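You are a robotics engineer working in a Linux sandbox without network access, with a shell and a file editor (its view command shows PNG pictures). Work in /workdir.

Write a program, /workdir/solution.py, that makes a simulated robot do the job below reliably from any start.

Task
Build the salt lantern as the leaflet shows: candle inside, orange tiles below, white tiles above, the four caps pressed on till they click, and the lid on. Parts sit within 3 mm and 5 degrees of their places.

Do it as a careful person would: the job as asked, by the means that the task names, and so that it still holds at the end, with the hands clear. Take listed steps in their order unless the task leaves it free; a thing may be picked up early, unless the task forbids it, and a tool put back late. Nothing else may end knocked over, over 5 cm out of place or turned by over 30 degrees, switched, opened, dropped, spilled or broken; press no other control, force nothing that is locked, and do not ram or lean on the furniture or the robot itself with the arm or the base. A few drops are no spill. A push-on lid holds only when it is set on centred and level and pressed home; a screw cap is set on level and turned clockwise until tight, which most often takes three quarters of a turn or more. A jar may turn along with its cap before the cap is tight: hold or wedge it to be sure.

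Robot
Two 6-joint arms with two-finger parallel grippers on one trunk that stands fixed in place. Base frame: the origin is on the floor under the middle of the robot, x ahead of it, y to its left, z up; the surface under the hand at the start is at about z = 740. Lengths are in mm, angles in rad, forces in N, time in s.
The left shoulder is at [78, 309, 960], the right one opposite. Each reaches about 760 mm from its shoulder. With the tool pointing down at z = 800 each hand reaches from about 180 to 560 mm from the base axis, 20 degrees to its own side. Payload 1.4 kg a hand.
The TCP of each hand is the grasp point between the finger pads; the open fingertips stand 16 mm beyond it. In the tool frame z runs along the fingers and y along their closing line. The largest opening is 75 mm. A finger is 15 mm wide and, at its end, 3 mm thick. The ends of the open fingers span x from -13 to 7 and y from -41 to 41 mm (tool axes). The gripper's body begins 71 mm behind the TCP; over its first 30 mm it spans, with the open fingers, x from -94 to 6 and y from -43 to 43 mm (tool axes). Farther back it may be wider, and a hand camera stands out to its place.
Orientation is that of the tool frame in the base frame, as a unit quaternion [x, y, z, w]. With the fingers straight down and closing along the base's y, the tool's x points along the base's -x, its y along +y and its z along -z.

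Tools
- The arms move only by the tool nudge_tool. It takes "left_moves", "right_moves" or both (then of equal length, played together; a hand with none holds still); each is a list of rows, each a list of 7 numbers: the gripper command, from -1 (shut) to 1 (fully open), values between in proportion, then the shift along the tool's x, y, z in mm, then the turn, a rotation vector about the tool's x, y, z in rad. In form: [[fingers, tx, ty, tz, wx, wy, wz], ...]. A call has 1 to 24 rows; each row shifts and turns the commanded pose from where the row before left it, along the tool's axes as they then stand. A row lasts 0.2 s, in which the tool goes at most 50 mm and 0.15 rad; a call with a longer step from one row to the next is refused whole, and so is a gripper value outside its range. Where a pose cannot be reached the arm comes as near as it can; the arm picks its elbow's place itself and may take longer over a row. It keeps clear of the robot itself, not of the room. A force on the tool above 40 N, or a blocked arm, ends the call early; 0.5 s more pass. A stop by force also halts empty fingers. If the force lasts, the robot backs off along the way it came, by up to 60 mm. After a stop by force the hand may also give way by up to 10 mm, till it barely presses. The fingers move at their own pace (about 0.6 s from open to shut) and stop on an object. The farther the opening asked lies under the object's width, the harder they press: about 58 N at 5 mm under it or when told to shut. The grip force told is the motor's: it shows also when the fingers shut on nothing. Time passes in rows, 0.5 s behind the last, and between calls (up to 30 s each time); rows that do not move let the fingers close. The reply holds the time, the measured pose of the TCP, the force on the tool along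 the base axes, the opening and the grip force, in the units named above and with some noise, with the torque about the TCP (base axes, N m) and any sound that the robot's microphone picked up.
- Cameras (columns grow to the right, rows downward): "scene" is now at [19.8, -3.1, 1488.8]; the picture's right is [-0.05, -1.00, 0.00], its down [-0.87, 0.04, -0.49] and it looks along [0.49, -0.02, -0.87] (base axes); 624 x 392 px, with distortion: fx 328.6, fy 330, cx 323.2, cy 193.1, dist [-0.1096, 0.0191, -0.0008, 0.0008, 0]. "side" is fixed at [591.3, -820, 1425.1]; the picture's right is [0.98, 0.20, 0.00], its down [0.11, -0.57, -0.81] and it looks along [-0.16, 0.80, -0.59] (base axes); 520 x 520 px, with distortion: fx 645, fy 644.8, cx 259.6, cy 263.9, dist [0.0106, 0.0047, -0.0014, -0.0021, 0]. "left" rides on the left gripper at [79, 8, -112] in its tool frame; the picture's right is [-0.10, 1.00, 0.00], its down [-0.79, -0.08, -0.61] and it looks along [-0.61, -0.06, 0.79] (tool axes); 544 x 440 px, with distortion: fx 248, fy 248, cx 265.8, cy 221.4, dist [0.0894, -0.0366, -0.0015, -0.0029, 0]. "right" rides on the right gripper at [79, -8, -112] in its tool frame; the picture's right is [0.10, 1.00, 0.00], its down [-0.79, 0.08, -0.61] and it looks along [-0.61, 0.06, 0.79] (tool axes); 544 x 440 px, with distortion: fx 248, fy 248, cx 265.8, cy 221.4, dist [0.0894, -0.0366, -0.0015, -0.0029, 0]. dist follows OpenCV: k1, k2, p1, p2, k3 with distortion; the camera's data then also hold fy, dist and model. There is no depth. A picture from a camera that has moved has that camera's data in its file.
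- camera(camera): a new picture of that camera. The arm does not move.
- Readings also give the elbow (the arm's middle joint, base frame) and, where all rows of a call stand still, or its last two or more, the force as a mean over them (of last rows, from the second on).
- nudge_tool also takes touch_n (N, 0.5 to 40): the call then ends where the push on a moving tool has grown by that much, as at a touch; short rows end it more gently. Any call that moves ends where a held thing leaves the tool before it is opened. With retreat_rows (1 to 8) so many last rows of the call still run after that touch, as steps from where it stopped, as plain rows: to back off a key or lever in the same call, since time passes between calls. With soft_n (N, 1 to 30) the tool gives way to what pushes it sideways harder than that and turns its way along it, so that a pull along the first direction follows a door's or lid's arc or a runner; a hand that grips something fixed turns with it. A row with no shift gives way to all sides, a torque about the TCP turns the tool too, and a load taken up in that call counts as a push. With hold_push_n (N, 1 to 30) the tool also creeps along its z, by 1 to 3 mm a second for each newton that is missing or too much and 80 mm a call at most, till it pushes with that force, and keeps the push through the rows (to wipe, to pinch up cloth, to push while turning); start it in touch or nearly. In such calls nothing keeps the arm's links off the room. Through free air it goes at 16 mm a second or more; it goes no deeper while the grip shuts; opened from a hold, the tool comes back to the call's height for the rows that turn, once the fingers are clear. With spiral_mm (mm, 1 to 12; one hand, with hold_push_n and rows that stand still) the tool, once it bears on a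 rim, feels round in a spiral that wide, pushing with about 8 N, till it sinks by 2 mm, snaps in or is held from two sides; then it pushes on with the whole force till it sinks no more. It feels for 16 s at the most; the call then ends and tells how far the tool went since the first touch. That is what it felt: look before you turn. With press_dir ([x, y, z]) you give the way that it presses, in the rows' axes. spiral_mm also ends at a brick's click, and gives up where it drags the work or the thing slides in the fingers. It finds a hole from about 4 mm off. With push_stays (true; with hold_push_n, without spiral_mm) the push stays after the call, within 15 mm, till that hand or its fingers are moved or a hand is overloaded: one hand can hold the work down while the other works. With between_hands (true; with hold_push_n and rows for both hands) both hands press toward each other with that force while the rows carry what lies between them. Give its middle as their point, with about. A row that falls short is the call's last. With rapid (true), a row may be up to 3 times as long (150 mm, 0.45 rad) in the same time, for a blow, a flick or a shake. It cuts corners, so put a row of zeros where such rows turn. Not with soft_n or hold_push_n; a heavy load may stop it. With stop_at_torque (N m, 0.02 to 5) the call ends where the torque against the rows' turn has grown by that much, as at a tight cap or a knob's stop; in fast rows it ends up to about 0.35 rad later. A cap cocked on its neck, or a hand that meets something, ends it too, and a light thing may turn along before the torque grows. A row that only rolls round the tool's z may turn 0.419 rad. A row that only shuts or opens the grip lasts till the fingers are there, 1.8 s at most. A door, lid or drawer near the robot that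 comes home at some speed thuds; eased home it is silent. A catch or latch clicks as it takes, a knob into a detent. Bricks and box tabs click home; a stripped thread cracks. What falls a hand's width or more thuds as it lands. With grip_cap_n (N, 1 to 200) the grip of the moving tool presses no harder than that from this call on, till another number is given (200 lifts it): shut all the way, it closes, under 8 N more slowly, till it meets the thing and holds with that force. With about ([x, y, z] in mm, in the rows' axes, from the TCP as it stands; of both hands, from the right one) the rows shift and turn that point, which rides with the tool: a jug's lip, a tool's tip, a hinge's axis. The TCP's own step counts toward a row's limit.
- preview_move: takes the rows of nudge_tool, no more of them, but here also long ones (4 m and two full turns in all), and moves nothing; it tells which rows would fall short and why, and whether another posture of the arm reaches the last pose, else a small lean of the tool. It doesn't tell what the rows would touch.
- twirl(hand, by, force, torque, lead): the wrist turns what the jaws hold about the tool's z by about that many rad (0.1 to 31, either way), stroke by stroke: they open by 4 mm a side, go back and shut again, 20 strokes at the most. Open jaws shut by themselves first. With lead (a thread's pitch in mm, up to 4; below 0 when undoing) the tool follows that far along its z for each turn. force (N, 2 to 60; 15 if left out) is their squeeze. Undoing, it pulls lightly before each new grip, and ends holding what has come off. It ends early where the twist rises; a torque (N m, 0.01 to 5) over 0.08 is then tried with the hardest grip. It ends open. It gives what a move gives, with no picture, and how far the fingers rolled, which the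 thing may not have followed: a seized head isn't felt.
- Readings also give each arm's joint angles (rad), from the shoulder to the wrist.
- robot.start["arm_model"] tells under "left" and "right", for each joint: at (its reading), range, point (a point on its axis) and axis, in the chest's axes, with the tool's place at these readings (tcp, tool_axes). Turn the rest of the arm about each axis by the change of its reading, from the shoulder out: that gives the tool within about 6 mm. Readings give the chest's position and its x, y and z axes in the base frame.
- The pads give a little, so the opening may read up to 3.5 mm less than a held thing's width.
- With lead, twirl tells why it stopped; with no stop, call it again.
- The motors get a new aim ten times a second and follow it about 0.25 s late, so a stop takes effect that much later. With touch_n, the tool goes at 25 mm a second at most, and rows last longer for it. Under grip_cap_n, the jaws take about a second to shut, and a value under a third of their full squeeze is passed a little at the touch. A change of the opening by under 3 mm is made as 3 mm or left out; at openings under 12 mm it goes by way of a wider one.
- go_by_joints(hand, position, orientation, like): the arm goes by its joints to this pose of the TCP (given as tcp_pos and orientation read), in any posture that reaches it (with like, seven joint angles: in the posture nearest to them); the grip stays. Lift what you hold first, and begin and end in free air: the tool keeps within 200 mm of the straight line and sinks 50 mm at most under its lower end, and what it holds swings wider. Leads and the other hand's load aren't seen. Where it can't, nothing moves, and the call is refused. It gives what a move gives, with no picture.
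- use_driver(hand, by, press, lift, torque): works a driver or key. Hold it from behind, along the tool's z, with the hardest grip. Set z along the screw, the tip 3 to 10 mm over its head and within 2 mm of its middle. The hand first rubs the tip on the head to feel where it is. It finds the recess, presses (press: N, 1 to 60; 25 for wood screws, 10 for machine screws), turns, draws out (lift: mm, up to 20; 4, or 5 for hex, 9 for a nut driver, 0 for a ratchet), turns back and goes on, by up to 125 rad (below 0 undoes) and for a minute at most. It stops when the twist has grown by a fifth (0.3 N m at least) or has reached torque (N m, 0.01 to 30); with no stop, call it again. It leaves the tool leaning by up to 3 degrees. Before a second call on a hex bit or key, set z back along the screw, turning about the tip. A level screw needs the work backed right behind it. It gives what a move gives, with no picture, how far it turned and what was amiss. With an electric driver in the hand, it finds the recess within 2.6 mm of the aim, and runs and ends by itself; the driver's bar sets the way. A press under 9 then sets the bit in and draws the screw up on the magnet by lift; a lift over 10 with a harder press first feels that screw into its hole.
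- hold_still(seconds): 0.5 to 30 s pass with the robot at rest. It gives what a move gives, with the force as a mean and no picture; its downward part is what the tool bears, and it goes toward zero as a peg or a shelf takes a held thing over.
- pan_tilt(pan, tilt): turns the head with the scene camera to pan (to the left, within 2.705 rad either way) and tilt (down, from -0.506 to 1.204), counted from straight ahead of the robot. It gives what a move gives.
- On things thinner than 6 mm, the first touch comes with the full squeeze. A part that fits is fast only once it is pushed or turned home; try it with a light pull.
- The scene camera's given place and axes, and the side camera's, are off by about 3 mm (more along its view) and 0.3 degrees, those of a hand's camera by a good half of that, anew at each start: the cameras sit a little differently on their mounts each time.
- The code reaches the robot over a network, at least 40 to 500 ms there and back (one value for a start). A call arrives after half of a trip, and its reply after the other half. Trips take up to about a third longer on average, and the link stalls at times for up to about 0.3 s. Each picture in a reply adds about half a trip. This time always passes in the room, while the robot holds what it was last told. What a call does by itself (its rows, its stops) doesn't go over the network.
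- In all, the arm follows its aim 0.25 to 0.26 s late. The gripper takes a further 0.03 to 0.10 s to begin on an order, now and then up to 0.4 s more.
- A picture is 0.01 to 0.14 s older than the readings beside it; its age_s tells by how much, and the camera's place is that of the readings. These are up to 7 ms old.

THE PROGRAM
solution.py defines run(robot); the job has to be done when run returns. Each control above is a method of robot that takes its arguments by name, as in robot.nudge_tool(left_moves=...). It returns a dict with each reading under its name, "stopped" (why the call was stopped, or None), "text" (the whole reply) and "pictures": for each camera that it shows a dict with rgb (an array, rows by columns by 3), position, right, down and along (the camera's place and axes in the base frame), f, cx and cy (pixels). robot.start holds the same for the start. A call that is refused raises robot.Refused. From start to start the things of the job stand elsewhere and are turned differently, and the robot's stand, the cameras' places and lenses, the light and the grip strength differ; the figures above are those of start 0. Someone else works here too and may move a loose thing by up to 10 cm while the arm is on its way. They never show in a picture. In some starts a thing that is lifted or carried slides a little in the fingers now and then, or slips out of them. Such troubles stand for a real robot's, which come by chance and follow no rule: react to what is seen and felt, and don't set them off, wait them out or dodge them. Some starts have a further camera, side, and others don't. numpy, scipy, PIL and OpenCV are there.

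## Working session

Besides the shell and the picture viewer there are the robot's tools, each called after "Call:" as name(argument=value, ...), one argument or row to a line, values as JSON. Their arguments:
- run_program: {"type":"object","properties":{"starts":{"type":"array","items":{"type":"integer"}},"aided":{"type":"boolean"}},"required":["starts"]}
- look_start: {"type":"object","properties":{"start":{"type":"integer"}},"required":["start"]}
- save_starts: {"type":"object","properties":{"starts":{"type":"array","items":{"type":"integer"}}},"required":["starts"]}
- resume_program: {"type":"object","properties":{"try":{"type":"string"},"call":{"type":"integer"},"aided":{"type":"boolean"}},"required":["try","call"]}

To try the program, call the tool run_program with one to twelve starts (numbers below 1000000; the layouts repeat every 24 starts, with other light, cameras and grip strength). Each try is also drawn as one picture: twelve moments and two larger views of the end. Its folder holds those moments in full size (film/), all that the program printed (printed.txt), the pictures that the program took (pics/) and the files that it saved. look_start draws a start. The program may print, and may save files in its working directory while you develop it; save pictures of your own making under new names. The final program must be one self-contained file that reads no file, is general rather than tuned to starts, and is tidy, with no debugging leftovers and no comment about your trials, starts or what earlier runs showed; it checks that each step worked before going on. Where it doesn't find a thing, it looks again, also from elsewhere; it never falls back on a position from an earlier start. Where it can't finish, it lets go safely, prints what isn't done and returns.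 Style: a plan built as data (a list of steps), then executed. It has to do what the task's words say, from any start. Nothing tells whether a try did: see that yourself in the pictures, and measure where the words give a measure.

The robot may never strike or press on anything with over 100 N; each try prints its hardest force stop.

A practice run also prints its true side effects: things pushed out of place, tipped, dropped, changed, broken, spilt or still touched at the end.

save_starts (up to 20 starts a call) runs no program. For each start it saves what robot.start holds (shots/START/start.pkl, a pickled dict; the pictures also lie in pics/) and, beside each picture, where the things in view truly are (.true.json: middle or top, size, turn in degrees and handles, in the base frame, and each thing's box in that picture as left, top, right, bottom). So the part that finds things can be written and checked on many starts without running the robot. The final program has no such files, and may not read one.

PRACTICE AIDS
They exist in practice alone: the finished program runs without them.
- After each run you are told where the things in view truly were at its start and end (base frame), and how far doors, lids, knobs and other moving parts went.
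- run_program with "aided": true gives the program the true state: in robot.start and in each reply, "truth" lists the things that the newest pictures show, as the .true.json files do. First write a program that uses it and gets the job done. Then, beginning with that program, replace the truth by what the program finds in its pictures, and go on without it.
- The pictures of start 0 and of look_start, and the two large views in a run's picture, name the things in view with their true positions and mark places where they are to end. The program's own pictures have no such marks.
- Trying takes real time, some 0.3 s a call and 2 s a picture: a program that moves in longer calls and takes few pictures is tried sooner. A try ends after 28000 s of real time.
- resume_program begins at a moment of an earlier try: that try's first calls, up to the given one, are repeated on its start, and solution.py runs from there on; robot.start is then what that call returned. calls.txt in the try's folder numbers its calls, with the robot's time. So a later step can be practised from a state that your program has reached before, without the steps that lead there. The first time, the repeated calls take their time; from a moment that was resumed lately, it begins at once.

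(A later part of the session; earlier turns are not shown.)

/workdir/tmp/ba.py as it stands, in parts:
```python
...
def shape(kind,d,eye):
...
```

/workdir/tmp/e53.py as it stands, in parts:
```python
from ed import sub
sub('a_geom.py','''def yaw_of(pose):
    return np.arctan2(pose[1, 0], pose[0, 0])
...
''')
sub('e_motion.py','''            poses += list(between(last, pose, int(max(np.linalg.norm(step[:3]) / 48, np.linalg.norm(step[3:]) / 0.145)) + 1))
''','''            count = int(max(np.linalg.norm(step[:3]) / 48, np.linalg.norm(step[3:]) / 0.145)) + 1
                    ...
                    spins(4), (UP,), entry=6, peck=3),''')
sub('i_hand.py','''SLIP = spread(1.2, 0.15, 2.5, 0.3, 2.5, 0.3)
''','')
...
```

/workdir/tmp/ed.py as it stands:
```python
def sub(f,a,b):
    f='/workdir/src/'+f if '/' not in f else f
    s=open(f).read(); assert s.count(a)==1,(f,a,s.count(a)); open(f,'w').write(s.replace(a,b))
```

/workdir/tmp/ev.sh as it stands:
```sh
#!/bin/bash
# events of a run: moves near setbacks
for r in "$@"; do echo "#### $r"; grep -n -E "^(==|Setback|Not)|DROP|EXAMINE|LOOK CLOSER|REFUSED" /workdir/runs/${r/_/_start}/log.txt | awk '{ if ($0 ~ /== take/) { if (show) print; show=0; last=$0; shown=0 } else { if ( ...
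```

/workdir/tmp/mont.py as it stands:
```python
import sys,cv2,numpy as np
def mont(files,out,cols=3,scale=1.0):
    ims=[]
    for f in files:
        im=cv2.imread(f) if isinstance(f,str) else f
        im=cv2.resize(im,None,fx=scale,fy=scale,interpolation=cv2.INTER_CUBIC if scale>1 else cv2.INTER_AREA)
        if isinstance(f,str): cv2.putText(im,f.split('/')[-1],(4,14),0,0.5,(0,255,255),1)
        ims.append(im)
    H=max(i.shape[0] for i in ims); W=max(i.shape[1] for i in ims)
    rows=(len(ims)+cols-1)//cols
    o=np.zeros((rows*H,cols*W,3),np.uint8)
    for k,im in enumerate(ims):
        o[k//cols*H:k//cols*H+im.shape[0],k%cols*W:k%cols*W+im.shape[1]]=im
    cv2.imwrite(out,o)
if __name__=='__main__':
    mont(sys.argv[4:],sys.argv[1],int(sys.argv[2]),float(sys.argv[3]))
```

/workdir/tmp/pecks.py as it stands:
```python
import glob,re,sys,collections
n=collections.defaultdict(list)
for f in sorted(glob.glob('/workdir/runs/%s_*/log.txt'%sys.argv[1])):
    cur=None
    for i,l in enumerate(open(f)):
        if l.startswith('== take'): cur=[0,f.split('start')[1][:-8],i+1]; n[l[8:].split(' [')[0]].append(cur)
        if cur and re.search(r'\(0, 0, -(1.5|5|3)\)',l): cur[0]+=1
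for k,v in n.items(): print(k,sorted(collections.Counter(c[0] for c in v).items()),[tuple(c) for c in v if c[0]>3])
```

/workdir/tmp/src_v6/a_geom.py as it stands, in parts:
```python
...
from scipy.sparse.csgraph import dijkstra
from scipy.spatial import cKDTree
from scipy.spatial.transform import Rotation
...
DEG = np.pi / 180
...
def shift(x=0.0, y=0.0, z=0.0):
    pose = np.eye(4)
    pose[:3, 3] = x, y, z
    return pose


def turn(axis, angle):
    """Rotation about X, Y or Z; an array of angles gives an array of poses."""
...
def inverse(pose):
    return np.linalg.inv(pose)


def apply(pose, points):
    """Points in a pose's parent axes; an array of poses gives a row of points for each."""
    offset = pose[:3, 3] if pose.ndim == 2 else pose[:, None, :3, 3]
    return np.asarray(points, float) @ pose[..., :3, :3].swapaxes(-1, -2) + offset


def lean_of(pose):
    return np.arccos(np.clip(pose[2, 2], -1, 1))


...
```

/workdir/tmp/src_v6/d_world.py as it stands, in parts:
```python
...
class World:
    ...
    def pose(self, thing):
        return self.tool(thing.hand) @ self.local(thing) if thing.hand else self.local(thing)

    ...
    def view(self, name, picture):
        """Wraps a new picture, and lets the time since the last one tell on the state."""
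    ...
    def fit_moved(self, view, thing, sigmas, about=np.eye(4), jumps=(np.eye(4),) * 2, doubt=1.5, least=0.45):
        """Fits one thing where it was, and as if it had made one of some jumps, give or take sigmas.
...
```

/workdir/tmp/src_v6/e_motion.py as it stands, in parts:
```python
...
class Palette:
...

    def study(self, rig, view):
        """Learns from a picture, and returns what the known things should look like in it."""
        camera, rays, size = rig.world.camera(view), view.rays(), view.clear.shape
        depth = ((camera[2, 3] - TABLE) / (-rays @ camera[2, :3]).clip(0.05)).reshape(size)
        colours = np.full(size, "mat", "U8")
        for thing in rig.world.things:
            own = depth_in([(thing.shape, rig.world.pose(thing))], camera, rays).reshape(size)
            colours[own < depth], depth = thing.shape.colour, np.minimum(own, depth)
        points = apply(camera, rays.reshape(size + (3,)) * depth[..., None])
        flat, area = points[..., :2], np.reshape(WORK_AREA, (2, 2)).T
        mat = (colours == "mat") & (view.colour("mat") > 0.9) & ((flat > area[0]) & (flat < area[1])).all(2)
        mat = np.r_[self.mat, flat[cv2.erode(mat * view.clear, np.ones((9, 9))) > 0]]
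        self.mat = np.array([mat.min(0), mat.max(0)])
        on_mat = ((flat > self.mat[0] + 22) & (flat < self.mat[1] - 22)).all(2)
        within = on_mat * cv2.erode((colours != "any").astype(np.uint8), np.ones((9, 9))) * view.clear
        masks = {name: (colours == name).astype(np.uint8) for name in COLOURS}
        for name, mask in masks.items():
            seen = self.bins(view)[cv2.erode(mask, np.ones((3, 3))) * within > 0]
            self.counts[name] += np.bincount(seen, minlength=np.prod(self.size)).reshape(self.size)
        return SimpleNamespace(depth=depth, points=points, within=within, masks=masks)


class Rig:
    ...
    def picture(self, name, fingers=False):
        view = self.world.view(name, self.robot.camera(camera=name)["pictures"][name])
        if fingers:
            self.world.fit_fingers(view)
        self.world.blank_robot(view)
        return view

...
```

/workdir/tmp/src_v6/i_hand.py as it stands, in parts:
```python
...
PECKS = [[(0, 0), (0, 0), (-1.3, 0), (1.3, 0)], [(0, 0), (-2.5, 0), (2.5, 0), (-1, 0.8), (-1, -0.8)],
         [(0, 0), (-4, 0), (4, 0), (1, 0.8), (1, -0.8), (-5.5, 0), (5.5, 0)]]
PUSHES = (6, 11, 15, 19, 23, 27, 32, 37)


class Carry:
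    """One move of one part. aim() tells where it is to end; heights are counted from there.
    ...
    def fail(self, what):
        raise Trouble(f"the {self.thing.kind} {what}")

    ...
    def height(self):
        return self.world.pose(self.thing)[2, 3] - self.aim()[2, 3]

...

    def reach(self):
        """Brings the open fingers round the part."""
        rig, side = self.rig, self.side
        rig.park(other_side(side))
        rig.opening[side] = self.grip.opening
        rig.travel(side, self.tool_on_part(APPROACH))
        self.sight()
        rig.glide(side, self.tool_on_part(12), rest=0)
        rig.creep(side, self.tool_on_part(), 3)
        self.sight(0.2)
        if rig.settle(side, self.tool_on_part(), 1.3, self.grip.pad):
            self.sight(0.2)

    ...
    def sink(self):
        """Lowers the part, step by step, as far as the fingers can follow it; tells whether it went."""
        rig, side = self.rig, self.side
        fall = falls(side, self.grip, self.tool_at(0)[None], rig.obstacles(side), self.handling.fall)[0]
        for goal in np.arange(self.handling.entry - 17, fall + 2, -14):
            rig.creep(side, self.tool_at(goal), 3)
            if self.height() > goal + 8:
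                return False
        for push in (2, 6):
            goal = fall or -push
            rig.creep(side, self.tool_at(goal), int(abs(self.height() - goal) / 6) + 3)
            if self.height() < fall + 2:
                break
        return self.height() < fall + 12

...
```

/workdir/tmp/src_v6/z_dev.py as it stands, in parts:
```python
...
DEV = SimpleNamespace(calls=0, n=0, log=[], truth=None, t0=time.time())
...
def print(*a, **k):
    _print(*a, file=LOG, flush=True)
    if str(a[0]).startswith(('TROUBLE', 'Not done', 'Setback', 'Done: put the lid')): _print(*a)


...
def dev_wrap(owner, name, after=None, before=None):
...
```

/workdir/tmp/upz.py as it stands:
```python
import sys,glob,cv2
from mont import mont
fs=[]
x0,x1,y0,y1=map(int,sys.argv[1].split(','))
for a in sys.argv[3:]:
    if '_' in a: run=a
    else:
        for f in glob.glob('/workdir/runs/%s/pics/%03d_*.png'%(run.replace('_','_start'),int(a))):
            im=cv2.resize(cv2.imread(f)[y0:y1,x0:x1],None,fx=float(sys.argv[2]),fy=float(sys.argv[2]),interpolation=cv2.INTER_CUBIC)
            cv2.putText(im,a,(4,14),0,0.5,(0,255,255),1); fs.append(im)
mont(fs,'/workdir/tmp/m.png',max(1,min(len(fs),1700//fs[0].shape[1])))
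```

```bash
cd /workdir && cat tmp/go.sh tmp/ed.py tmp/lib.py tmp/ld.py; ls tmp/*.py | tr '\n' ' '; cd tmp; python3 pecks.py '02[56]' | cut -c1-200 | tail -30; ls ../runs/027_start211/pics/*.json | wc -l
```

```text
#!/bin/bash
cd /workdir; cat src/[a-z]_*.py > solution.py; echo "DEV_CFG = ${1:-{\}}" >> solution.py; tail -1 solution.py; python3 -B -c "import solution"; python3 tmp/flakes.py solution.py
def sub(f,a,b):
    f='/workdir/src/'+f if '/' not in f else f
    s=open(f).read(); assert s.count(a)==1,(f,a,s.count(a)); open(f,'w').write(s.replace(a,b))
import sys,pickle,time,json,glob
sys.path.insert(0,'/workdir/tmp')
import types
sol=types.ModuleType('sol');sys.modules['sol']=sol
exec(compile(''.join(open(f).read() for f in sorted(glob.glob('/workdir/src/[a-y]_*.py'))),'sol','exec'),sol.__dict__)
globals().update({k:v for k,v in sol.__dict__.items() if not k.startswith('__')})
from mont import mont
np.set_printoptions(precision=2,suppress=True,linewidth=190)
def rpose(r,h):
    T=shift(*r[h+'_tcp_pos']);T[:3,:3]=Rotation.from_quat(r[h+'_orientation']).as_matrix();return T
def sense(w,r):
    for h in SIDES: w.arms[h].q=joint_angles(h,rpose(r,h));w.arms[h].width=r[h+'_gripper_width']
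def newworld(S):
    w=World();sense(w,S)
    for h in SIDES: w.arms[h].given_mount=inverse(rpose(S,h))@View(h,S['pictures'][h]).given
    return w
def draw(w,v,sc=1,label=''):
    im=cv2.resize((255*(v.rgb[...,::-1]/255.)**.75).astype(np.uint8),None,fx=sc,fy=sc,interpolation=cv2.INTER_CUBIC)
    for c in cv2.findContours(cv2.resize(v.clear,None,fx=sc,fy=sc,interpolation=0),cv2.RETR_LIST,cv2.CHAIN_APPROX_NONE)[0]: cv2.polylines(im,[c],True,(255,0,255),1)
    if w.things:
        s=w.samples(v,w.things)
        if len(s.owner):
            o,c=v.nearest_edges(s.pixels,s.normals,2)
            for u,a,b,sh in zip(s.pixels,o,c,s.sharp):
                x,y=np.round((u+.5)*sc-.5).astype(int);im[y,x]=(255,255,0) if not sh else (0,255,0) if abs(a)<.8 and b>.15 else (0,0,255)
    cv2.putText(im,label,(4,14),0,0.5,(0,255,255),1)
    return im
sol.DEV=types.SimpleNamespace();import builtins;builtins.DEVNS=sol.__dict__
def loadrig(f):
    st,extra,calls,n=pickle.load(open(f,'rb'));r=Rig.__new__(Rig);r.__dict__.update(st)
    if isinstance(r.room,list): r.room=dict(zip(('table','body','wall','leaflet'),r.room))
    if 'leaflet' in r.room: r.world.add('leaflet',r.room.pop('leaflet').pose,CREEP)
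    return r,extra

def show(r,m):
    if not m: return None
    P=r.world.pose(m.thing)@m.alike; f=lambda T:'%.0f head %.0f'%(np.arctan2(-T[2,0],-T[2,2])/DEG,np.arctan2(-T[0,1],T[1,1])/DEG)
    return '%s %s w%d cost %.1f at %s tilt %s -> %s lean %.0f'%(m.thing.kind,m.side,m.grip.width,m.cost,P[:3,3],f(P@m.grasp),m.target[:3,3],lean_of(m.target)/DEG)
def yaw_of(pose): return np.arctan2(pose[1,0],pose[0,0])
from lib import *
from PIL import Image
def loadview(run,n):
    f=glob.glob('/workdir/runs/%s/w%03d_*.pkl'%(run,n))[0];cam=f[:-4].split('_')[-1]
    w,room=pickle.load(open(f,'rb'))
    ps=sorted([p for p in glob.glob('/workdir/runs/%s/pics/*.png'%run) if not p.split('/')[-1].startswith('000')],key=lambda p:int(p.split('/')[-1].split('_')[0]))
    p=ps[n-1];assert cam in p,(p,cam)
    j=json.load(open(p[:-4]+'.json'));j['rgb']=np.array(Image.open(p).convert('RGB'))
    return w,room,cam,j
def mkview(run,n):
    w,room,cam,j=loadview(run,n);v=w.view(cam,j);w.blank_robot(v);return w,v
def truth(run,n): return json.load(open('/workdir/runs/%s/t%03d.json'%(run,n)))
def crop(w,v,t,sc,half=70,ov=True):
    c=v.project(apply(inverse(w.camera(v))@w.pose(t),t.shape.centre))*sc
    im=draw(w,v,sc) if ov else cv2.resize((255*(v.rgb[...,::-1]/255.)**.75).astype(np.uint8),None,fx=sc,fy=sc,interpolation=cv2.INTER_CUBIC)
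    return cv2.getRectSubPix(im,(int(2*half*sc),int(1.4*half*sc)),tuple(map(float,c)))
tmp/ba.py tmp/ba2.py tmp/ba3.py tmp/cl.py tmp/e1.py tmp/e40.py tmp/e41.py tmp/e42.py tmp/e43.py tmp/e50.py tmp/e51.py tmp/e52.py tmp/e53.py tmp/ed.py tmp/exp2.py tmp/exp3.py tmp/exp4.py tmp/exp5.py tmp/exp6.py tmp/exp7.py tmp/final.py tmp/flakes.py tmp/kin0.py tmp/ld.py tmp/lib.py tmp/mont.py tmp/pecks.py tmp/pk.py tmp/sh.py tmp/shots.py tmp/slides.py tmp/solution_027.py tmp/summ.py tmp/t.py tmp/t1.py tmp/t10.py tmp/t11.py tmp/t12.py tmp/t13.py tmp/t14.py tmp/t15.py tmp/t16.py tmp/t17.py tmp/t18.py tmp/t2.py tmp/t21.py tmp/t22.py tmp/t23.py tmp/t24.py tmp/t25.py tmp/t26.py tmp/t27.py tmp/t28.py tmp/t29.py tmp/t3.py tmp/t30.py tmp/t31.py tmp/t32.py tmp/t33.py tmp/t34.py tmp/t35.py tmp/t4.py tmp/t40.py tmp/t41.py tmp/t42.py tmp/t43.py tmp/t44.py tmp/t45.py tmp/t46.py tmp/t47.py tmp/t48.py tmp/t49.py tmp/t5.py tmp/t6.py tmp/t7.py tmp/t8.py tmp/t9.py tmp/truth.py tmp/up.py tmp/upz.py candle [(1, 15), (2, 2), (4, 6), (7, 2)] [(4, '118', 8), (7, '125', 8), (4, '126', 8), (4, '127', 8), (4, '129', 8), (4, '132', 8), (7, '139', 8), (4, '142', 8)]
post [(1, 76), (2, 11), (3, 3), (4, 3), (5, 1), (7, 1), (8, 1), (16, 1)] [(4, '118', 54), (5, '125', 78), (4, '127', 116), (16, '128', 133), (7, '132', 128), (4, '142', 59), (8, '146', 74)]
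orange tile [(0, 3), (1, 75), (2, 16), (3, 1), (4, 1), (5, 1), (10, 1), (16, 1)] [(16, '125', 303), (10, '135', 162), (4, '137', 215), (5, '145', 192)]
white tile [(1, 78), (2, 9), (3, 1), (4, 4), (7, 3), (12, 1)] [(7, '117', 459), (4, '125', 517), (4, '126', 330), (12, '131', 340), (4, '142', 353), (7, '142', 423), (7, '145', 405), (4, '146', 390)]
frame [(0, 1), (1, 24)] []
cap [(0, 5), (1, 94), (2, 2)] []
lid [(0, 1), (1, 24)] []
598
```

```bash
cd /workdir/tmp; cat pk.py; python3 pk.py 025_start125:303 026_start135:162 025_start131:340 2>&1 | cut -c1-190 | head -120
```

```text
import sys,re
for a in sys.argv[1:]:
    run,ln=a.split(':'); L=open('/workdir/runs/%s/log.txt'%run.replace('_','_start')).read().split('\n')[int(ln)-1:]
    print(a,L[0][8:150]); out=[];tr=''
    for l in L[1:]:
        if l.startswith('=='): break
        m=re.search(r'TRUE (?:\w+ )?(\[.*?\]) tilt (\S+)',l)
        if m:
            t=m.group(1)+m.group(2)
            if 'MOVED' in l or 'held' not in l and out: out.append('%s%s'%('M' if 'MOVED' in l else '',t))
            tr=t
        if re.search(r'\(0, 0, -(1.5|5|3)\)',l): out.append((tr+' ' if len([o for o in out if '<' in o])%4==0 else '')+'<%s>'%' '.join(re.search(r'miss \[(.*?)\]',l).group(1).split()[:3]))
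    print('   ',' '.join(out))
Traceback (most recent call last):
  File "/workdir/tmp/pk.py", line 3, in <module>
    run,ln=a.split(':'); L=open('/workdir/runs/%s/log.txt'%run.replace('_','_start')).read().split('\n')[int(ln)-1:]
                           ~~~~^^^^^^^^^^^^^^^^^^^^^^^^^^^^^^^^^^^^^^^^^^^^^^^^^^^^^^
FileNotFoundError: [Errno 2] No such file or directory: '/workdir/runs/025_startstart125/log.txt'
```

```bash
cd /workdir/tmp; python3 pk.py 025_125:303 026_135:162 025_131:340 025_117:459 026_142:423 026_145:405 026_145:192 2>&1 | cut -c1-900
```

```text
025_125:303 orange tile [337.2 -191.8 777.2] right tilt 25 head -2 w7 cost 3.1 pinch [0.0 0.0 45.0] -> [422.5 -100.1 793.1] tilt 25 head -1 move 8 t=528
    M[9.2 3.8 -0.3]0/0.3 [9.3 3.8 -0.2]0/0.3 M[8.0 2.6 1.1]0/0.7 [5.7 5.0 2.0]1/0.1 <1.1 0.3 102.4> <-0.3 0.2 102.7> <1.6 -0.5 102.1> <0.7 0.2 101.9> [5.4 4.3 3.2]1/0.4 <2.3 0.7 101.8> <3.1 1.4 102.1> <-3.3 0.7 102.2> <0.3 -1.1 102.0> [5.5 4.8 3.5]1/0.1 <0.0 1.0 102.4> <1.4 1.0 102.0> <3.9 0.6 102.2> <-3.2 1.1 102.0> [5.0 4.7 3.1]1/0.0 <0.5 1.2 101.9> <1.2 1.6 102.0> <5.8 -1.1 102.2> <-1.6 1.1 96.4> M[6.9 10.1 -13.8]0/2.7 [6.9 5.8 -0.1]0
026_135:162 orange tile [384.6 -260.8 777.2] right tilt 25 head -1 w7 cost 3.3 pinch [0.0 0.0 45.0] -> [431.9 -35.3 793.1] tilt 25 head 91 move 6 t=353
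    [0.4 -12.0 -0.3]1/0.1 <-0.6 0.0 104.7> <-1.0 0.5 104.2> <-3.0 -0.2 104.9> <2.4 -1.8 104.6> [1.3 -12.0 -0.5]1/0.2 <-1.1 -1.4 105.0> <-2.9 -1.2 104.8> <3.8 -0.6 105.3> <-1.6 -0.8 105.0> [0.5 -12.3 -0.5]1/0.2 <-1.1 -2.4 105.0> <-2.0 2.2 92.9> [1.1 -11.3 0.9]0/0.2
025_131:340 white tile [451.5 -408.3 777.3] right tilt 30 head 1 w7 cost 0.0 pinch [0.0 -0.0 45.0] -> [418.2 -204.5 845.0] tilt 30 head -2 move 11 t=599
    M[17.7 11.8 0.2]1/1.2 [12.0 10.1 0.4]1/0.2 <-0.7 0.8 50.6> M[9.5 9.9 -0.6]3/0.5 <-1.4 0.3 51.5> <1.3 -0.8 50.8> <-1.6 -0.3 50.8> M[10.8 10.1 1.8]3/3.2 [10.1 10.1 1.0]1/0.3 <-0.9 0.2 51.3> <1.2 0.4 50.9> <-2.9 0.1 50.6> <0.5 -0.2 50.8> [10.1 10.1 1.0]2/0.2 <0.6 1.2 50.6> <-1.0 0.0 51.4> <2.6 0.1 51.2> <1.0 0.2 42.6> [11.5 10.6 -0.2]0/0.6
025_117:459 white tile [439.2 -229.0 777.2] right tilt 30 head 5 w7 cost 0.0 pinch [0.0 -0.0 45.0] -> [425.8 -109.0 844.8] tilt 30 head -2 move 14 t=989
    [3.8 14.8 0.1]1/0.3 <-4.7 -2.6 53.3> <0.1 0.3 52.0> <-0.1 -1.1 52.3> <-2.1 -0.5 52.3> [3.3 13.6 0.8]2/0.3 <-2.1 0.5 52.9> <2.8 -0.3 51.6> <0.8 0.2 44.9> [4.4 14.6 0.2]0/0.5
026_142:423 white tile [334.4 -364.6 777.4] right tilt 30 head -6 w7 cost 0.0 pinch [-10.0 0.0 45.0] -> [422.2 -193.9 845.2] tilt 30 head 0 move 12 t=853
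    [7.8 -0.2 -0.1]1/0.2 <0.1 0.8 51.8> <-0.8 -0.1 52.3> <0.7 0.1 52.1> <-1.9 0.2 52.2> [7.7 0.0 0.6]1/0.3 <-1.8 0.1 52.4> <1.5 0.2 51.8> <1.6 1.3 42.9> [9.1 -0.1 -0.2]0/0.7
026_145:405 white tile [396.6 -232.7 777.3] right tilt 40 head 8 w7 cost 0.8 pinch [-10.0 0.0 45.0] -> [521.8 -54.6 845.1] tilt 40 head 89 move 12 t=723
    M[4.9 7.2 0.5]2/2.2 [5.0 7.0 0.5]0/0.4 <3.0 -0.4 52.5> <0.2 2.2 52.8> <2.3 1.0 51.9> <-1.1 2.0 52.6> [4.4 6.0 1.2]1/0.1 <1.0 1.2 52.0> <3.6 -0.9 51.2> <-1.7 -1.0 43.2> [4.7 6.9 -0.0]0/0.1
026_145:192 orange tile [402.0 -272.2 777.1] right tilt 25 head 8 w7 cost 3.3 pinch [0.0 0.0 45.0] -> [475.4 -6.6 793.0] tilt 25 head -1 move 7 t=350
    [4.3 6.1 0.5]1/0.2 <-0.5 0.6 104.2> <-0.1 -1.0 104.2> <-1.2 -1.1 103.8> <3.4 0.1 104.6> [3.8 6.2 0.5]1/0.3 <-4.2 -2.4 92.9> [5.6 6.7 -0.1]0/0.2
```

```bash
cd /workdir/tmp; python3 upz.py 235,310,20,215 4 027_204 245 253 281 284 288
```

```text
(no output)
```

View /workdir/tmp/m.png

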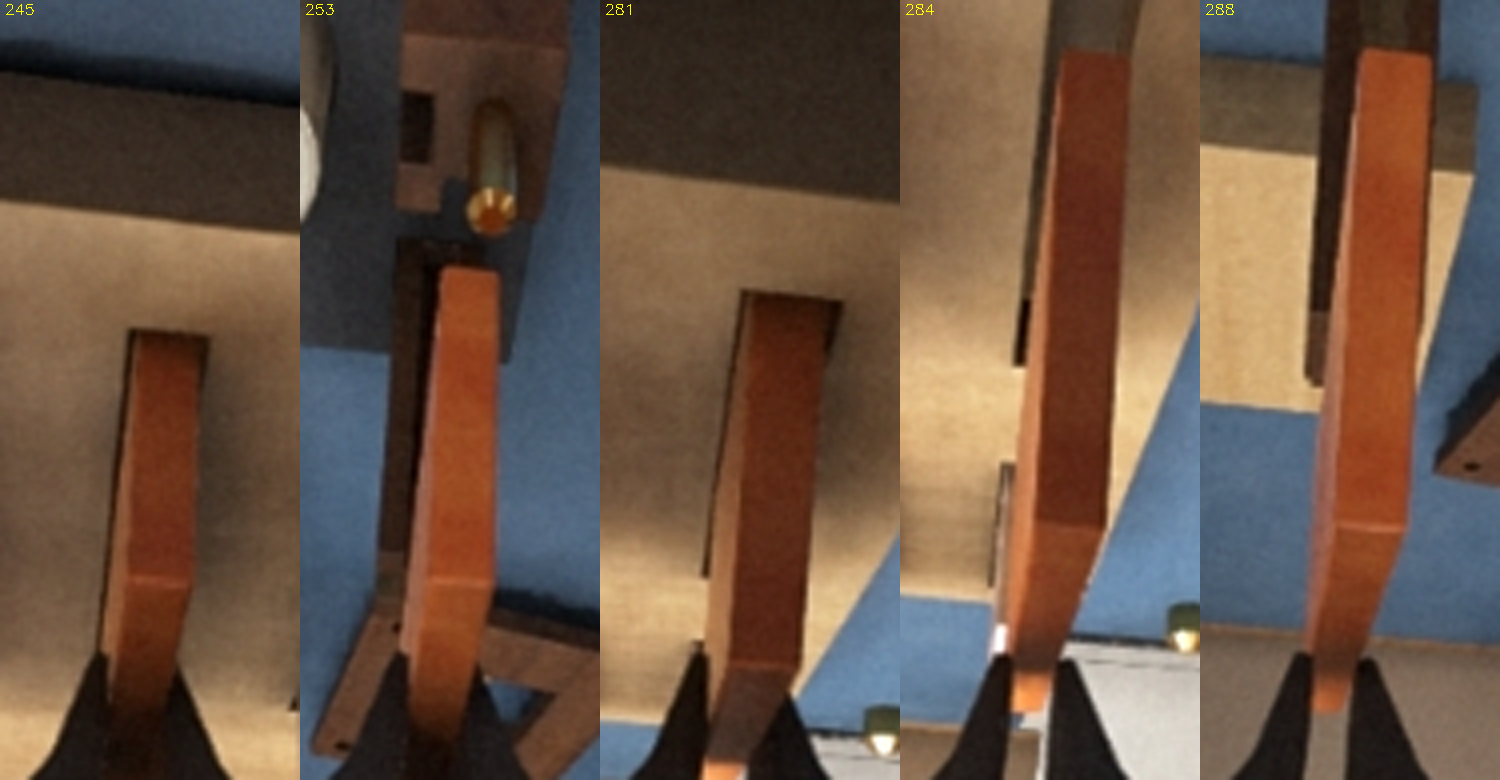

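```bash
cd /workdir/tmp; cat > e60.py <<'E'
from ed import sub
sub('i_hand.py', '''PUSHES = (6, 11, 15, 19, 23, 27, 32, 37)
''', '''PUSHES = (6, 11, 15, 19, 23, 27, 32, 37)
SWINGS = np.outer(range(6, 43, 6), (1, -1)).ravel() * DEG
''')
sub('i_hand.py', '''    def reach(self):
''', '''    def check_level(self):
        """Makes sure that the part hasn't swung in the fingers, as it may if one of its corners stays behind."""
        world, pads = self.world, self.pads()
        swings = pads @ turn(Y, SWINGS) @ inverse(pads)
        world.fit_moved(self.rig.picture(self.side), self.thing, self.handling.slip, pads, swings, doubt=4)
        if lean_of(inverse(self.aim()) @ world.pose(self.thing)) > 7 * DEG:
            self.fail("has swung in the fingers")

    def reach(self):
''')
sub('i_hand.py', '''fall + 2, -14):
''', '''fall + 2, -14):
            self.check_level()
''')
sub('e_motion.py', '''        mat = np.r_[self.mat, flat[cv2.erode(mat * view.clear, np.ones((9, 9))) > 0]]
        self.mat = np.array([mat.min(0), mat.max(0)])
        on_mat = ((flat > self.mat[0] + 22) & (flat < self.mat[1] - 22)).all(2)
        within = on_mat * cv2.erode((colours != "any").astype(np.uint8), np.ones((9, 9))) * view.clear
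''', '''        within = self.on_mat(flat, flat[cv2.erode(mat * view.clear, np.ones((9, 9))) > 0])
        within = within * cv2.erode((colours != "any").astype(np.uint8), np.ones((9, 9))) * view.clear
''')
sub('e_motion.py', '''    def study(self, rig, view):
''', '''    def on_mat(self, places, shown):
        """Which places lie well inside the mat as known so far, or among those where a picture shows it."""
        known = np.r_[self.mat, shown]
        self.mat = np.array([known.min(0), known.max(0)])
        inside = ((places > self.mat[0] + 22) & (places < self.mat[1] - 22)).all(2)
        if len(shown) > 1000:
            sides = ConvexHull(shown).equations
            inside |= np.all([places @ side[:2] + side[2] < 0 for side in sides], 0)
        return inside

    def study(self, rig, view):
''')
sub('a_geom.py', 'import cKDTree', 'import ConvexHull, cKDTree')
E
python3 e60.py; cat >> ../src/z_dev.py <<'E'

# shallow grips and missed first pecks, to practise the swing check
_cinit = Carry.__init__
def _cinit2(c, rig, move, aim):
    PECKS[0][0] = (0, 0)
    todo = DEV.drops.get('shallow ' + move.thing.kind)
    if todo and not move.thing.astray and abs(apply(rig.world.pose(move.thing), move.thing.shape.centre)[2] - 777) < 2:
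        d = todo.pop(0)
        if d:
            up = (rig.world.pose(move.thing) @ move.alike)[2, :3]
            move.grasp = shift(*up * d[0]) @ move.grasp
            PECKS[0][0] = d[1:]
            print('   SHALLOW', d)
    _cinit(c, rig, move, aim)
Carry.__init__ = _cinit2
dev_wrap(Carry, 'check_level', None, lambda c: print('    LEVEL? v%d h %.1f' % (DEV.n + 1, c.height())))
E
cd ..; tmp/go.sh "{'drops': {'204': {'shallow orange tile': [(9,-3,0),(9,3,0),(8,0,2),(9,0,0)], 'shallow white tile': [(9,3,0),(9,-3,0),(7,-3,0),(9,0,0)]}}}"
```

```text
DEV_CFG = {'drops': {'204': {'shallow orange tile': [(9,-3,0),(9,3,0),(8,0,2),(9,0,0)], 'shallow white tile': [(9,3,0),(9,-3,0),(7,-3,0),(9,0,0)]}}}
```

Call:
run_program(
  starts=[204,211],
  aided=true,
)

```text
start 204: the program ran to its end; ended at 1490 s after 746 calls; force stops 0; side effects: none; picture: runs/028_start204/film.png
truly, at the start (base frame, mm): battery candle middle [274.0, 189.0, 771.0], turned -50.0 degrees; grooved post middle [523.0, 173.0, 822.0], turned 0.0 degrees; grooved post middle [523.0, 103.0, 822.0], turned 0.0 degrees; grooved post middle [593.0, 103.0, 822.0], turned -180.0 degrees; grooved post middle [593.0, 173.0, 822.0], turned -180.0 degrees; orange salt tile middle [383.0, -236.0, 777.0], turned -4.0 degrees; orange salt tile middle [500.0, -284.0, 777.0], turned -4.0 degrees; orange salt tile middle [378.0, -316.0, 777.0], turned -4.0 degrees; orange salt tile middle [495.0, -363.0, 777.0], turned -4.0 degrees; white salt tile middle [502.0, -244.0, 777.0], turned -4.0 degrees; white salt tile middle [380.0, -276.0, 777.0], turned -4.0 degrees; white salt tile middle [497.0, -324.0, 777.0], turned -4.0 degrees; white salt tile middle [375.0, -356.0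, 777.0], turned -4.0 degrees; walnut top frame middle [398.0, 209.0, 759.0], turned -104.0 degrees; brass lantern lid middle [687.0, 262.0, 755.0], turned -31.0 degrees; brass cap middle [337.0, -11.0, 748.0], turned 86.0 degrees
truly, at the end (base frame, mm): battery candle middle [480.0, -47.0, 791.0], turned 12.0 degrees; grooved post middle [433.0, 0.0, 824.0], turned -90.0 degrees; grooved post middle [433.0, -94.0, 824.0], turned 0.0 degrees; grooved post middle [527.0, -94.0, 824.0], turned 90.0 degrees; grooved post middle [527.0, 0.0, 824.0], turned 179.0 degrees; orange salt tile middle [527.0, -48.0, 793.0], turned 90.0 degrees; orange salt tile middle [480.0, -95.0, 793.0], turned 0.0 degrees; orange salt tile middle [480.0, 0.0, 793.0], turned 0.0 degrees; orange salt tile middle [433.0, -47.0, 793.0], turned 90.0 degrees; white salt tile middle [527.0, -47.0, 845.0], turned 90.0 degrees; white salt tile middle [433.0, -47.0, 845.0], turned 90.0 degrees; white salt tile middle [479.0, -95.0, 845.0], turned 0.0 degrees; white salt tile middle [480.0, 0.0, 845.0], turned 0.0 degrees; walnut top frame middle [480.0, -47.0, 878.0], turned -89.0 degrees; brass lantern lid middle [479.0, -46.0, 891.0], turned -89.0 degrees; brass cap middle [431.0, 2.0, 892.0], turned 148.0 degrees
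Setback: the right arm fell short: stopped in row 4 (right hand): the held thing left the tool; the commanded pose is now the measured one.
Setback: the left hand doesn't get to its place.
Done: put the lid on.

start 211: the program ran to its end; ended at 1314 s after 753 calls; force stops 0; side effects: none; picture: runs/028_start211/film.png
truly, at the start (base frame, mm): battery candle middle [506.0, 298.0, 771.0], turned 45.0 degrees; grooved post middle [456.0, 97.0, 822.0], turned 1.0 degrees; grooved post middle [457.0, 27.0, 822.0], turned 1.0 degrees; grooved post middle [527.0, 29.0, 822.0], turned -179.0 degrees; grooved post middle [526.0, 99.0, 822.0], turned -179.0 degrees; orange salt tile middle [301.0, -249.0, 777.0], turned 8.0 degrees; orange salt tile middle [426.0, -271.0, 777.0], turned 8.0 degrees; orange salt tile middle [313.0, -328.0, 777.0], turned 8.0 degrees; orange salt tile middle [437.0, -351.0, 777.0], turned 8.0 degrees; white salt tile middle [420.0, -232.0, 777.0], turned 8.0 degrees; white salt tile middle [307.0, -289.0, 777.0], turned 8.0 degrees; white salt tile middle [432.0, -311.0, 777.0], turned 8.0 degrees; white salt tile middle [319.0, -368.0, 777.0], turned 8.0 degrees; walnut top frame middle [309.0, 91.0, 759.0], turned -60.0 degrees; brass lantern lid middle [368.0, 269.0, 755.0], turned 135.0 degrees; brass cap middle [461.0, -543.0, 748.0], turned 73.0 degrees
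truly, at the end (base frame, mm): battery candle middle [430.0, -97.0, 791.0], turned 75.0 degrees; grooved post middle [383.0, -144.0, 824.0], turned 0.0 degrees; grooved post middle [477.0, -144.0, 824.0], turned 90.0 degrees; grooved post middle [477.0, -50.0, 824.0], turned -180.0 degrees; grooved post middle [383.0, -50.0, 824.0], turned -90.0 degrees; orange salt tile middle [430.0, -144.0, 793.0], turned 0.0 degrees; orange salt tile middle [477.0, -97.0, 793.0], turned 90.0 degrees; orange salt tile middle [383.0, -96.0, 793.0], turned 90.0 degrees; orange salt tile middle [430.0, -50.0, 793.0], turned 0.0 degrees; white salt tile middle [477.0, -98.0, 845.0], turned 90.0 degrees; white salt tile middle [383.0, -97.0, 845.0], turned 90.0 degrees; white salt tile middle [430.0, -144.0, 845.0], turned 0.0 degrees; white salt tile middle [430.0, -50.0, 845.0], turned 0.0 degrees; walnut top frame middle [431.0, -98.0, 878.0], turned 90.0 degrees; brass lantern lid middle [430.0, -97.0, 891.0], turned 180.0 degrees; brass cap middle [479.0, -146.0, 892.0], turned -153.0 degrees
Setback: the right arm fell short: stopped in row 9 (right hand): the held thing left the tool; the commanded pose is now the measured one.
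Done: put the lid on.
```

```bash
cd /workdir; grep -E -A1 "LEVEL" runs/028_start204/log.txt | grep -v '^--' | paste - - | cut -c1-190; grep -nE "^== take|SHALLOW|Setback|EXAMINE" runs/028_start204/log.txt | cut -c1-170 | sed -n '6,60p'; tmp/ev.sh 028_211 | cut -c1-200
```

```text
    LEVEL? v56 h 93.4	      orange tile(held) steady fit 0.95/61 (4.3:0.2 s0.5) d[0.0 -0.0 -0.0 -0.0 0.0 -0.0] TRUE [-0.0 -8.9 0.6] tilt 2/1.1
    LEVEL? v57 h 88.5	      orange tile(held) steady fit 1.00/59 (3.8:0.0 s0.4) d[-0.0 -0.0 0.0 -0.0 0.0 0.0] TRUE [0.5 -8.8 0.5] tilt 1/0.2
    LEVEL? v58 h 73.3	      orange tile(held) steady fit 0.99/43 (3.7:0.1 s0.6) d[-0.0 -0.0 0.0 -0.0 0.0 -0.0] TRUE [-0.3 -8.3 0.5] tilt 1/0.3
    LEVEL? v59 h 60.2	      orange tile(held) steady fit 0.95/25 (2.7:0.2 s0.7) d[-0.0 -0.0 0.0 -0.0 0.0 -0.0] TRUE [0.1 -9.2 -0.0] tilt 1/0.0
    LEVEL? v60 h 45.5	      orange tile(held) steady fit 1.00/8 (1.1:0.0 s0.4) d[0.0 -0.0 -0.0 -0.0 0.0 -0.0] TRUE [-1.0 -8.3 -0.2] tilt 1/0.1
    LEVEL? v61 h 33.5	      orange tile(held) LOST fit 0.12/11 (0.2:1.3 s0.5) d[-0.0 0.0 0.0 -0.0 -0.0 0.0] TRUE [-0.6 -8.1 0.1] tilt 1/0.1
    LEVEL? v71 h 94.2	      orange tile(held) steady fit 0.97/62 (4.4:0.2 s0.7) d[-0.0 -0.0 -0.0 -0.0 0.0 -0.0] TRUE [-2.3 -8.2 0.0] tilt 2/1.2
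    LEVEL? v72 h 87.1	      orange tile(held) steady fit 0.98/58 (4.5:0.0 s0.6) d[-0.0 -0.0 -0.0 -0.0 0.0 -0.0] TRUE [-2.6 -7.9 0.4] tilt 1/0.2
    LEVEL? v73 h 74.3	      orange tile(held) steady fit 0.89/47 (3.8:0.6 s0.1) d[-0.0 0.0 -0.0 0.0 0.0 0.0] TRUE [-2.7 -8.7 0.6] tilt 1/0.2
    LEVEL? v74 h 61.0	      orange tile(held) steady fit 0.97/33 (3.2:0.1 s0.3) d[0.0 -0.0 0.0 0.0 -0.0 -0.0] TRUE [-2.0 -8.9 0.0] tilt 1/0.2
    LEVEL? v75 h 45.3	      orange tile(held) steady fit 0.98/16 (2.1:0.1 s0.1) d[0.0 0.0 0.0 -0.0 0.0 -0.0] TRUE [-2.4 -9.0 0.8] tilt 1/0.1
    LEVEL? v76 h 31.2	      orange tile(held) LOST fit 0.24/21 (0.6:2.1 s1.2) d[0.0 0.0 0.0 -0.0 -0.0 0.0] TRUE [-1.7 -9.8 0.7] tilt 1/0.1
    LEVEL? v92 h 93.4	      orange tile(held) steady fit 0.95/43 (2.5:0.2 s0.5) d[-0.0 -0.0 -0.0 -0.0 0.0 0.0] TRUE [-1.7 -9.9 0.4] tilt 1/1.1
    LEVEL? v93 h 88.5	      orange tile(held) steady fit 0.92/51 (3.4:0.3 s0.8) d[-0.0 -0.0 -0.0 -0.0 0.0 0.0] TRUE [-1.6 -10.5 0.3] tilt 0/0.2
    LEVEL? v94 h 76.0	      orange tile(held) steady fit 0.96/25 (2.1:0.1 s0.4) d[-0.0 -0.0 -0.0 -0.0 -0.0 0.0] TRUE [-2.4 -11.0 0.1] tilt 0/0.1
    LEVEL? v105 h 95.5	      orange tile(held) steady fit 0.98/69 (4.5:0.1 s0.8) d[-0.0 -0.0 0.0 -0.0 -0.0 -0.0] TRUE [-1.2 -9.4 0.0] tilt 1/0.7
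    LEVEL? v106 h 88.2	      orange tile(held) steady fit 0.95/62 (4.3:0.3 s0.7) d[-0.0 -0.0 0.0 -0.0 -0.0 -0.0] TRUE [-0.5 -8.5 0.7] tilt 1/0.3
    LEVEL? v107 h 74.4	      orange tile(held) steady fit 0.91/44 (3.9:0.5 s0.6) d[-0.0 -0.0 0.0 -0.0 0.0 -0.0] TRUE [-1.2 -8.0 0.3] tilt 1/0.1
    LEVEL? v108 h 59.7	      orange tile(held) steady fit 0.86/26 (2.4:0.6 s0.6) d[-0.0 -0.0 0.0 -0.0 0.0 -0.0] TRUE [-1.9 -9.2 0.0] tilt 1/0.2
    LEVEL? v109 h 46.7	      orange tile(held) steady fit 0.93/10 (1.3:0.1 s0.4) d[-0.0 -0.0 0.0 0.0 -0.0 -0.0] TRUE [-1.1 -8.6 0.1] tilt 1/0.1
    LEVEL? v110 h 33.0	      orange tile(held) LOST fit 0.15/16 (0.3:1.8 s0.9) d[0.0 0.0 0.0 -0.0 -0.0 0.0] TRUE [-0.7 -8.8 0.8] tilt 1/0.0
    LEVEL? v118 h 40.2	      white tile(held) steady fit 0.81/60 (3.6:0.9 s0.5) d[0.0 -0.0 -0.0 -0.0 0.0 -0.0] TRUE [-0.0 -9.7 -0.5] tilt 2/1.2
    LEVEL? v119 h 35.0	      white tile(held) steady fit 0.86/53 (4.1:0.5 s0.4) d[0.0 -0.0 -0.0 -0.0 0.0 -0.0] TRUE [-0.6 -10.2 -0.3] tilt 1/0.1
    LEVEL? v120 h 22.0	      white tile(held) steady fit 0.88/36 (3.4:0.4 s0.4) d[0.0 0.0 -0.0 -0.0 0.0 -0.0] TRUE [0.1 -9.3 0.1] tilt 1/0.1
    LEVEL? v130 h 43.6	      white tile(held) steady fit 0.90/64 (3.9:0.4 s0.8) d[-0.0 -0.0 0.0 -0.0 -0.0 -0.0] TRUE [-1.9 -8.2 0.3] tilt 1/0.3
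    LEVEL? v131 h 35.4	      white tile(held) steady fit 0.94/56 (4.1:0.2 s0.9) d[-0.0 -0.0 0.0 0.0 -0.0 -0.0] TRUE [-2.2 -8.6 -0.7] tilt 1/0.2
    LEVEL? v132 h 23.4	      white tile(held) steady fit 0.84/38 (3.3:0.6 s0.7) d[-0.0 -0.0 0.0 0.0 0.0 -0.0] TRUE [-1.3 -9.2 -0.7] tilt 1/0.2
    LEVEL? v141 h 43.4	      white tile(held) steady fit 0.86/71 (3.9:0.5 s0.7) d[-0.0 0.0 -0.0 0.0 -0.0 -0.0] TRUE [-2.9 -9.3 0.6] tilt 2/0.9
    LEVEL? v142 h 36.3	      white tile(held) steady fit 0.97/55 (4.6:0.1 s0.8) d[-0.0 0.0 -0.0 0.0 -0.0 -0.0] TRUE [-2.8 -9.7 0.5] tilt 1/0.1
    LEVEL? v143 h 23.4	      white tile(held) steady fit 0.80/47 (3.5:1.0 s0.6) d[-0.0 0.0 0.0 0.0 -0.0 -0.0] TRUE [-3.5 -9.7 0.4] tilt 1/0.2
    LEVEL? v152 h 41.0	      white tile(held) steady fit 0.87/47 (2.4:0.4 s0.4) d[0.0 -0.0 0.0 -0.0 0.0 0.0] TRUE [-2.3 -11.4 0.8] tilt 1/1.0
    LEVEL? v153 h 34.3	      white tile(held) steady fit 0.96/50 (3.5:0.1 s0.6) d[0.0 -0.0 0.0 -0.0 0.0 0.0] TRUE [-2.1 -11.2 0.6] tilt 0/0.2
    LEVEL? v154 h 21.4	      white tile(held) steady fit 0.94/24 (2.0:0.1 s0.2) d[-0.0 -0.0 -0.0 0.0 0.0 0.0] TRUE [-2.3 -10.9 -0.1] tilt 0/0.2
    LEVEL? v163 h 11.8	      frame(held) steady fit 0.98/308 (12.4:0.3 s1.1) d[-0.0 0.0 -0.0 0.0 -0.0 -0.0] TRUE [-1.7 -9.8 -0.3] tilt 1/0.9
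175:   SHALLOW (9, -3, 0)
176:== take orange tile [381.1 -311.7 777.0] right tilt 25 head -3 w7 cost 3.9 pinch [0.0 0.0 54.0] -> [478.3 6.5 793.0] tilt 25 head 1 move 6 t=368
231:   SHALLOW (9, 3, 0)
232:== take orange tile [505.5 -275.2 777.1] right tilt 20 head -2 w7 cost 3.0 pinch [-0.0 -0.0 54.0] -> [482.1 -85.6 793.0] tilt 20 head 1 move 7 t=461
283:   SHALLOW (8, 0, 2)
284:== take orange tile [387.5 -229.8 777.1] right tilt 45 head -2 w7 cost 8.8 pinch [-10.0 0.0 53.0] -> [528.0 -37.2 793.0] tilt 45 head 91 move 8 t=536
303:Setback: the right arm fell short: stopped in row 4 (right hand): the held thing left the tool; the commanded pose is now the measured one.
310:   EXAMINE orange tile [391.5 -234.9 764.9] v83..85 seats 2 -> [387.9 -229.8 777.7] lean 0 yaw -2  TRUE orange [-4.9 -6.2 0.3] tilt 0 yaw -3.0
311:== take orange tile [387.9 -229.8 777.7] right tilt 50 head -2 w7 cost 10.2 pinch [-10.0 0.0 45.0] -> [528.0 -36.6 793.0] tilt 50 head 91 move 9 t=608
350:   EXAMINE orange tile [528.2 -37.0 792.9] v96..98 seats 1 -> [528.3 -36.8 792.9] lean 0 yaw -89 SEATED TRUE orange [-1.3 -11.2 1.1] tilt 0 yaw 91.0
352:   SHALLOW (9, 0, 0)
353:== take orange tile [503.6 -354.1 777.1] right tilt 25 head -3 w7 cost 3.3 pinch [0.0 0.0 54.0] -> [434.0 -38.9 793.0] tilt 25 head 91 move 10 t=712
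400:   SHALLOW (9, 3, 0)
401:== take white tile [383.8 -349.4 777.1] right tilt 30 head -2 w7 cost 0.0 pinch [0.0 -0.0 54.0] -> [480.1 9.2 845.1] tilt 30 head 2 move 11 t=785
434:   SHALLOW (9, -3, 0)
435:== take white tile [386.8 -269.1 777.1] right tilt 30 head -2 w7 cost 0.0 pinch [0.0 0.0 54.0] -> [434.1 -39.1 845.1] tilt 30 head 92 move 12 t=841
483:   SHALLOW (7, -3, 0)
484:== take white tile [505.3 -313.8 777.1] right tilt 30 head -2 w7 cost 0.0 pinch [-0.0 0.0 52.0] -> [482.5 -85.0 844.9] tilt 30 head 1 move 13 t=921
526:   SHALLOW (9, 0, 0)
527:== take white tile [508.5 -233.8 777.1] right tilt 50 head -2 w7 cost 2.4 pinch [-10.0 0.0 47.0] -> [528.4 -36.8 845.0] tilt 50 head 91 move 14 t=988
569:== take frame [393.4 217.1 759.2] left tilt 30 head -12 w33 cost 2.5 pinch [0.0 46.5 6.8] -> [481.6 -37.9 877.5] tilt 30 head 1 move 15 t=1052
603:== take cap [453.6 -420.7 748.4] right tilt 30 head 0 w18 cost 4.9 pinch [0.0 -0.0 4.5] -> [433.6 -87.8 891.5] tilt 30 head 1 move 16 t=1112
633:== take cap [337.0 -4.4 748.4] left tilt 30 head -75 w18 cost 4.9 pinch [0.0 0.0 4.5] -> [431.3 10.6 891.6] tilt 30 head -14 move 17 t=1170
668:== take cap [229.2 -164.8 748.5] left tilt 45 head -150 w18 cost 5.6 pinch [-0.0 -0.0 4.8] -> [529.1 12.8 891.5] tilt 45 head -74 move 18 t=1241
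704:== take cap [626.5 -162.6 748.0] right tilt 30 head 30 w18 cost 5.1 pinch [-0.0 0.0 4.5] -> [531.3 -85.3 891.5] tilt 30 head 1 move 19 t=1310
736:== take lid [675.7 276.9 755.2] left tilt 35 head -5 w20 cost 0.2 pinch [0.0 0.0 24.0] -> [482.2 -37.1 892.0] tilt 35 head -74 move 20 t=1372
748:Setback: the left hand doesn't get to its place.
750:== take lid [680.0 277.4 755.1] left tilt 40 head -15 w20 cost 1.3 pinch [0.0 0.0 24.0] -> [482.1 -37.1 892.0] tilt 40 head -74 move 21 t=1402
784:   EXAMINE lid [481.3 -37.3 892.1] v204..206 seats 1 -> [480.2 -37.3 891.7] lean 0 yaw 2 SEATED TRUE brass  [-1.2 -8.7 -0.7] tilt 0 yaw -89.0
#### 028_211
552:== take frame [305.9 93.0 759.4] right tilt 30 head 30 w33 cost 2.5 pinch [0.0 -46.5 6.8] -> [426.9 -96.0 877.7] tilt 30 head -0 move 14 t=861
575:Setback:  row 9 (right hand): the held thing left the tool
582:   EXAMINE frame [314.9 48.6 740.0] v159..161 seats 1 -> [313.5 48.3 755.2] lean 8 yaw -74  TRUE walnut [3.5 -1.3 -0.2] tilt 9 yaw -74.0
583:== take frame [313.5 48.3 755.2] left tilt -8 head -164 w33 cost 16.7 pinch [-46.5 0.0 5.0] -> [520.0 380.0 745.5] tilt -0 head 90 move 15 t=931
```

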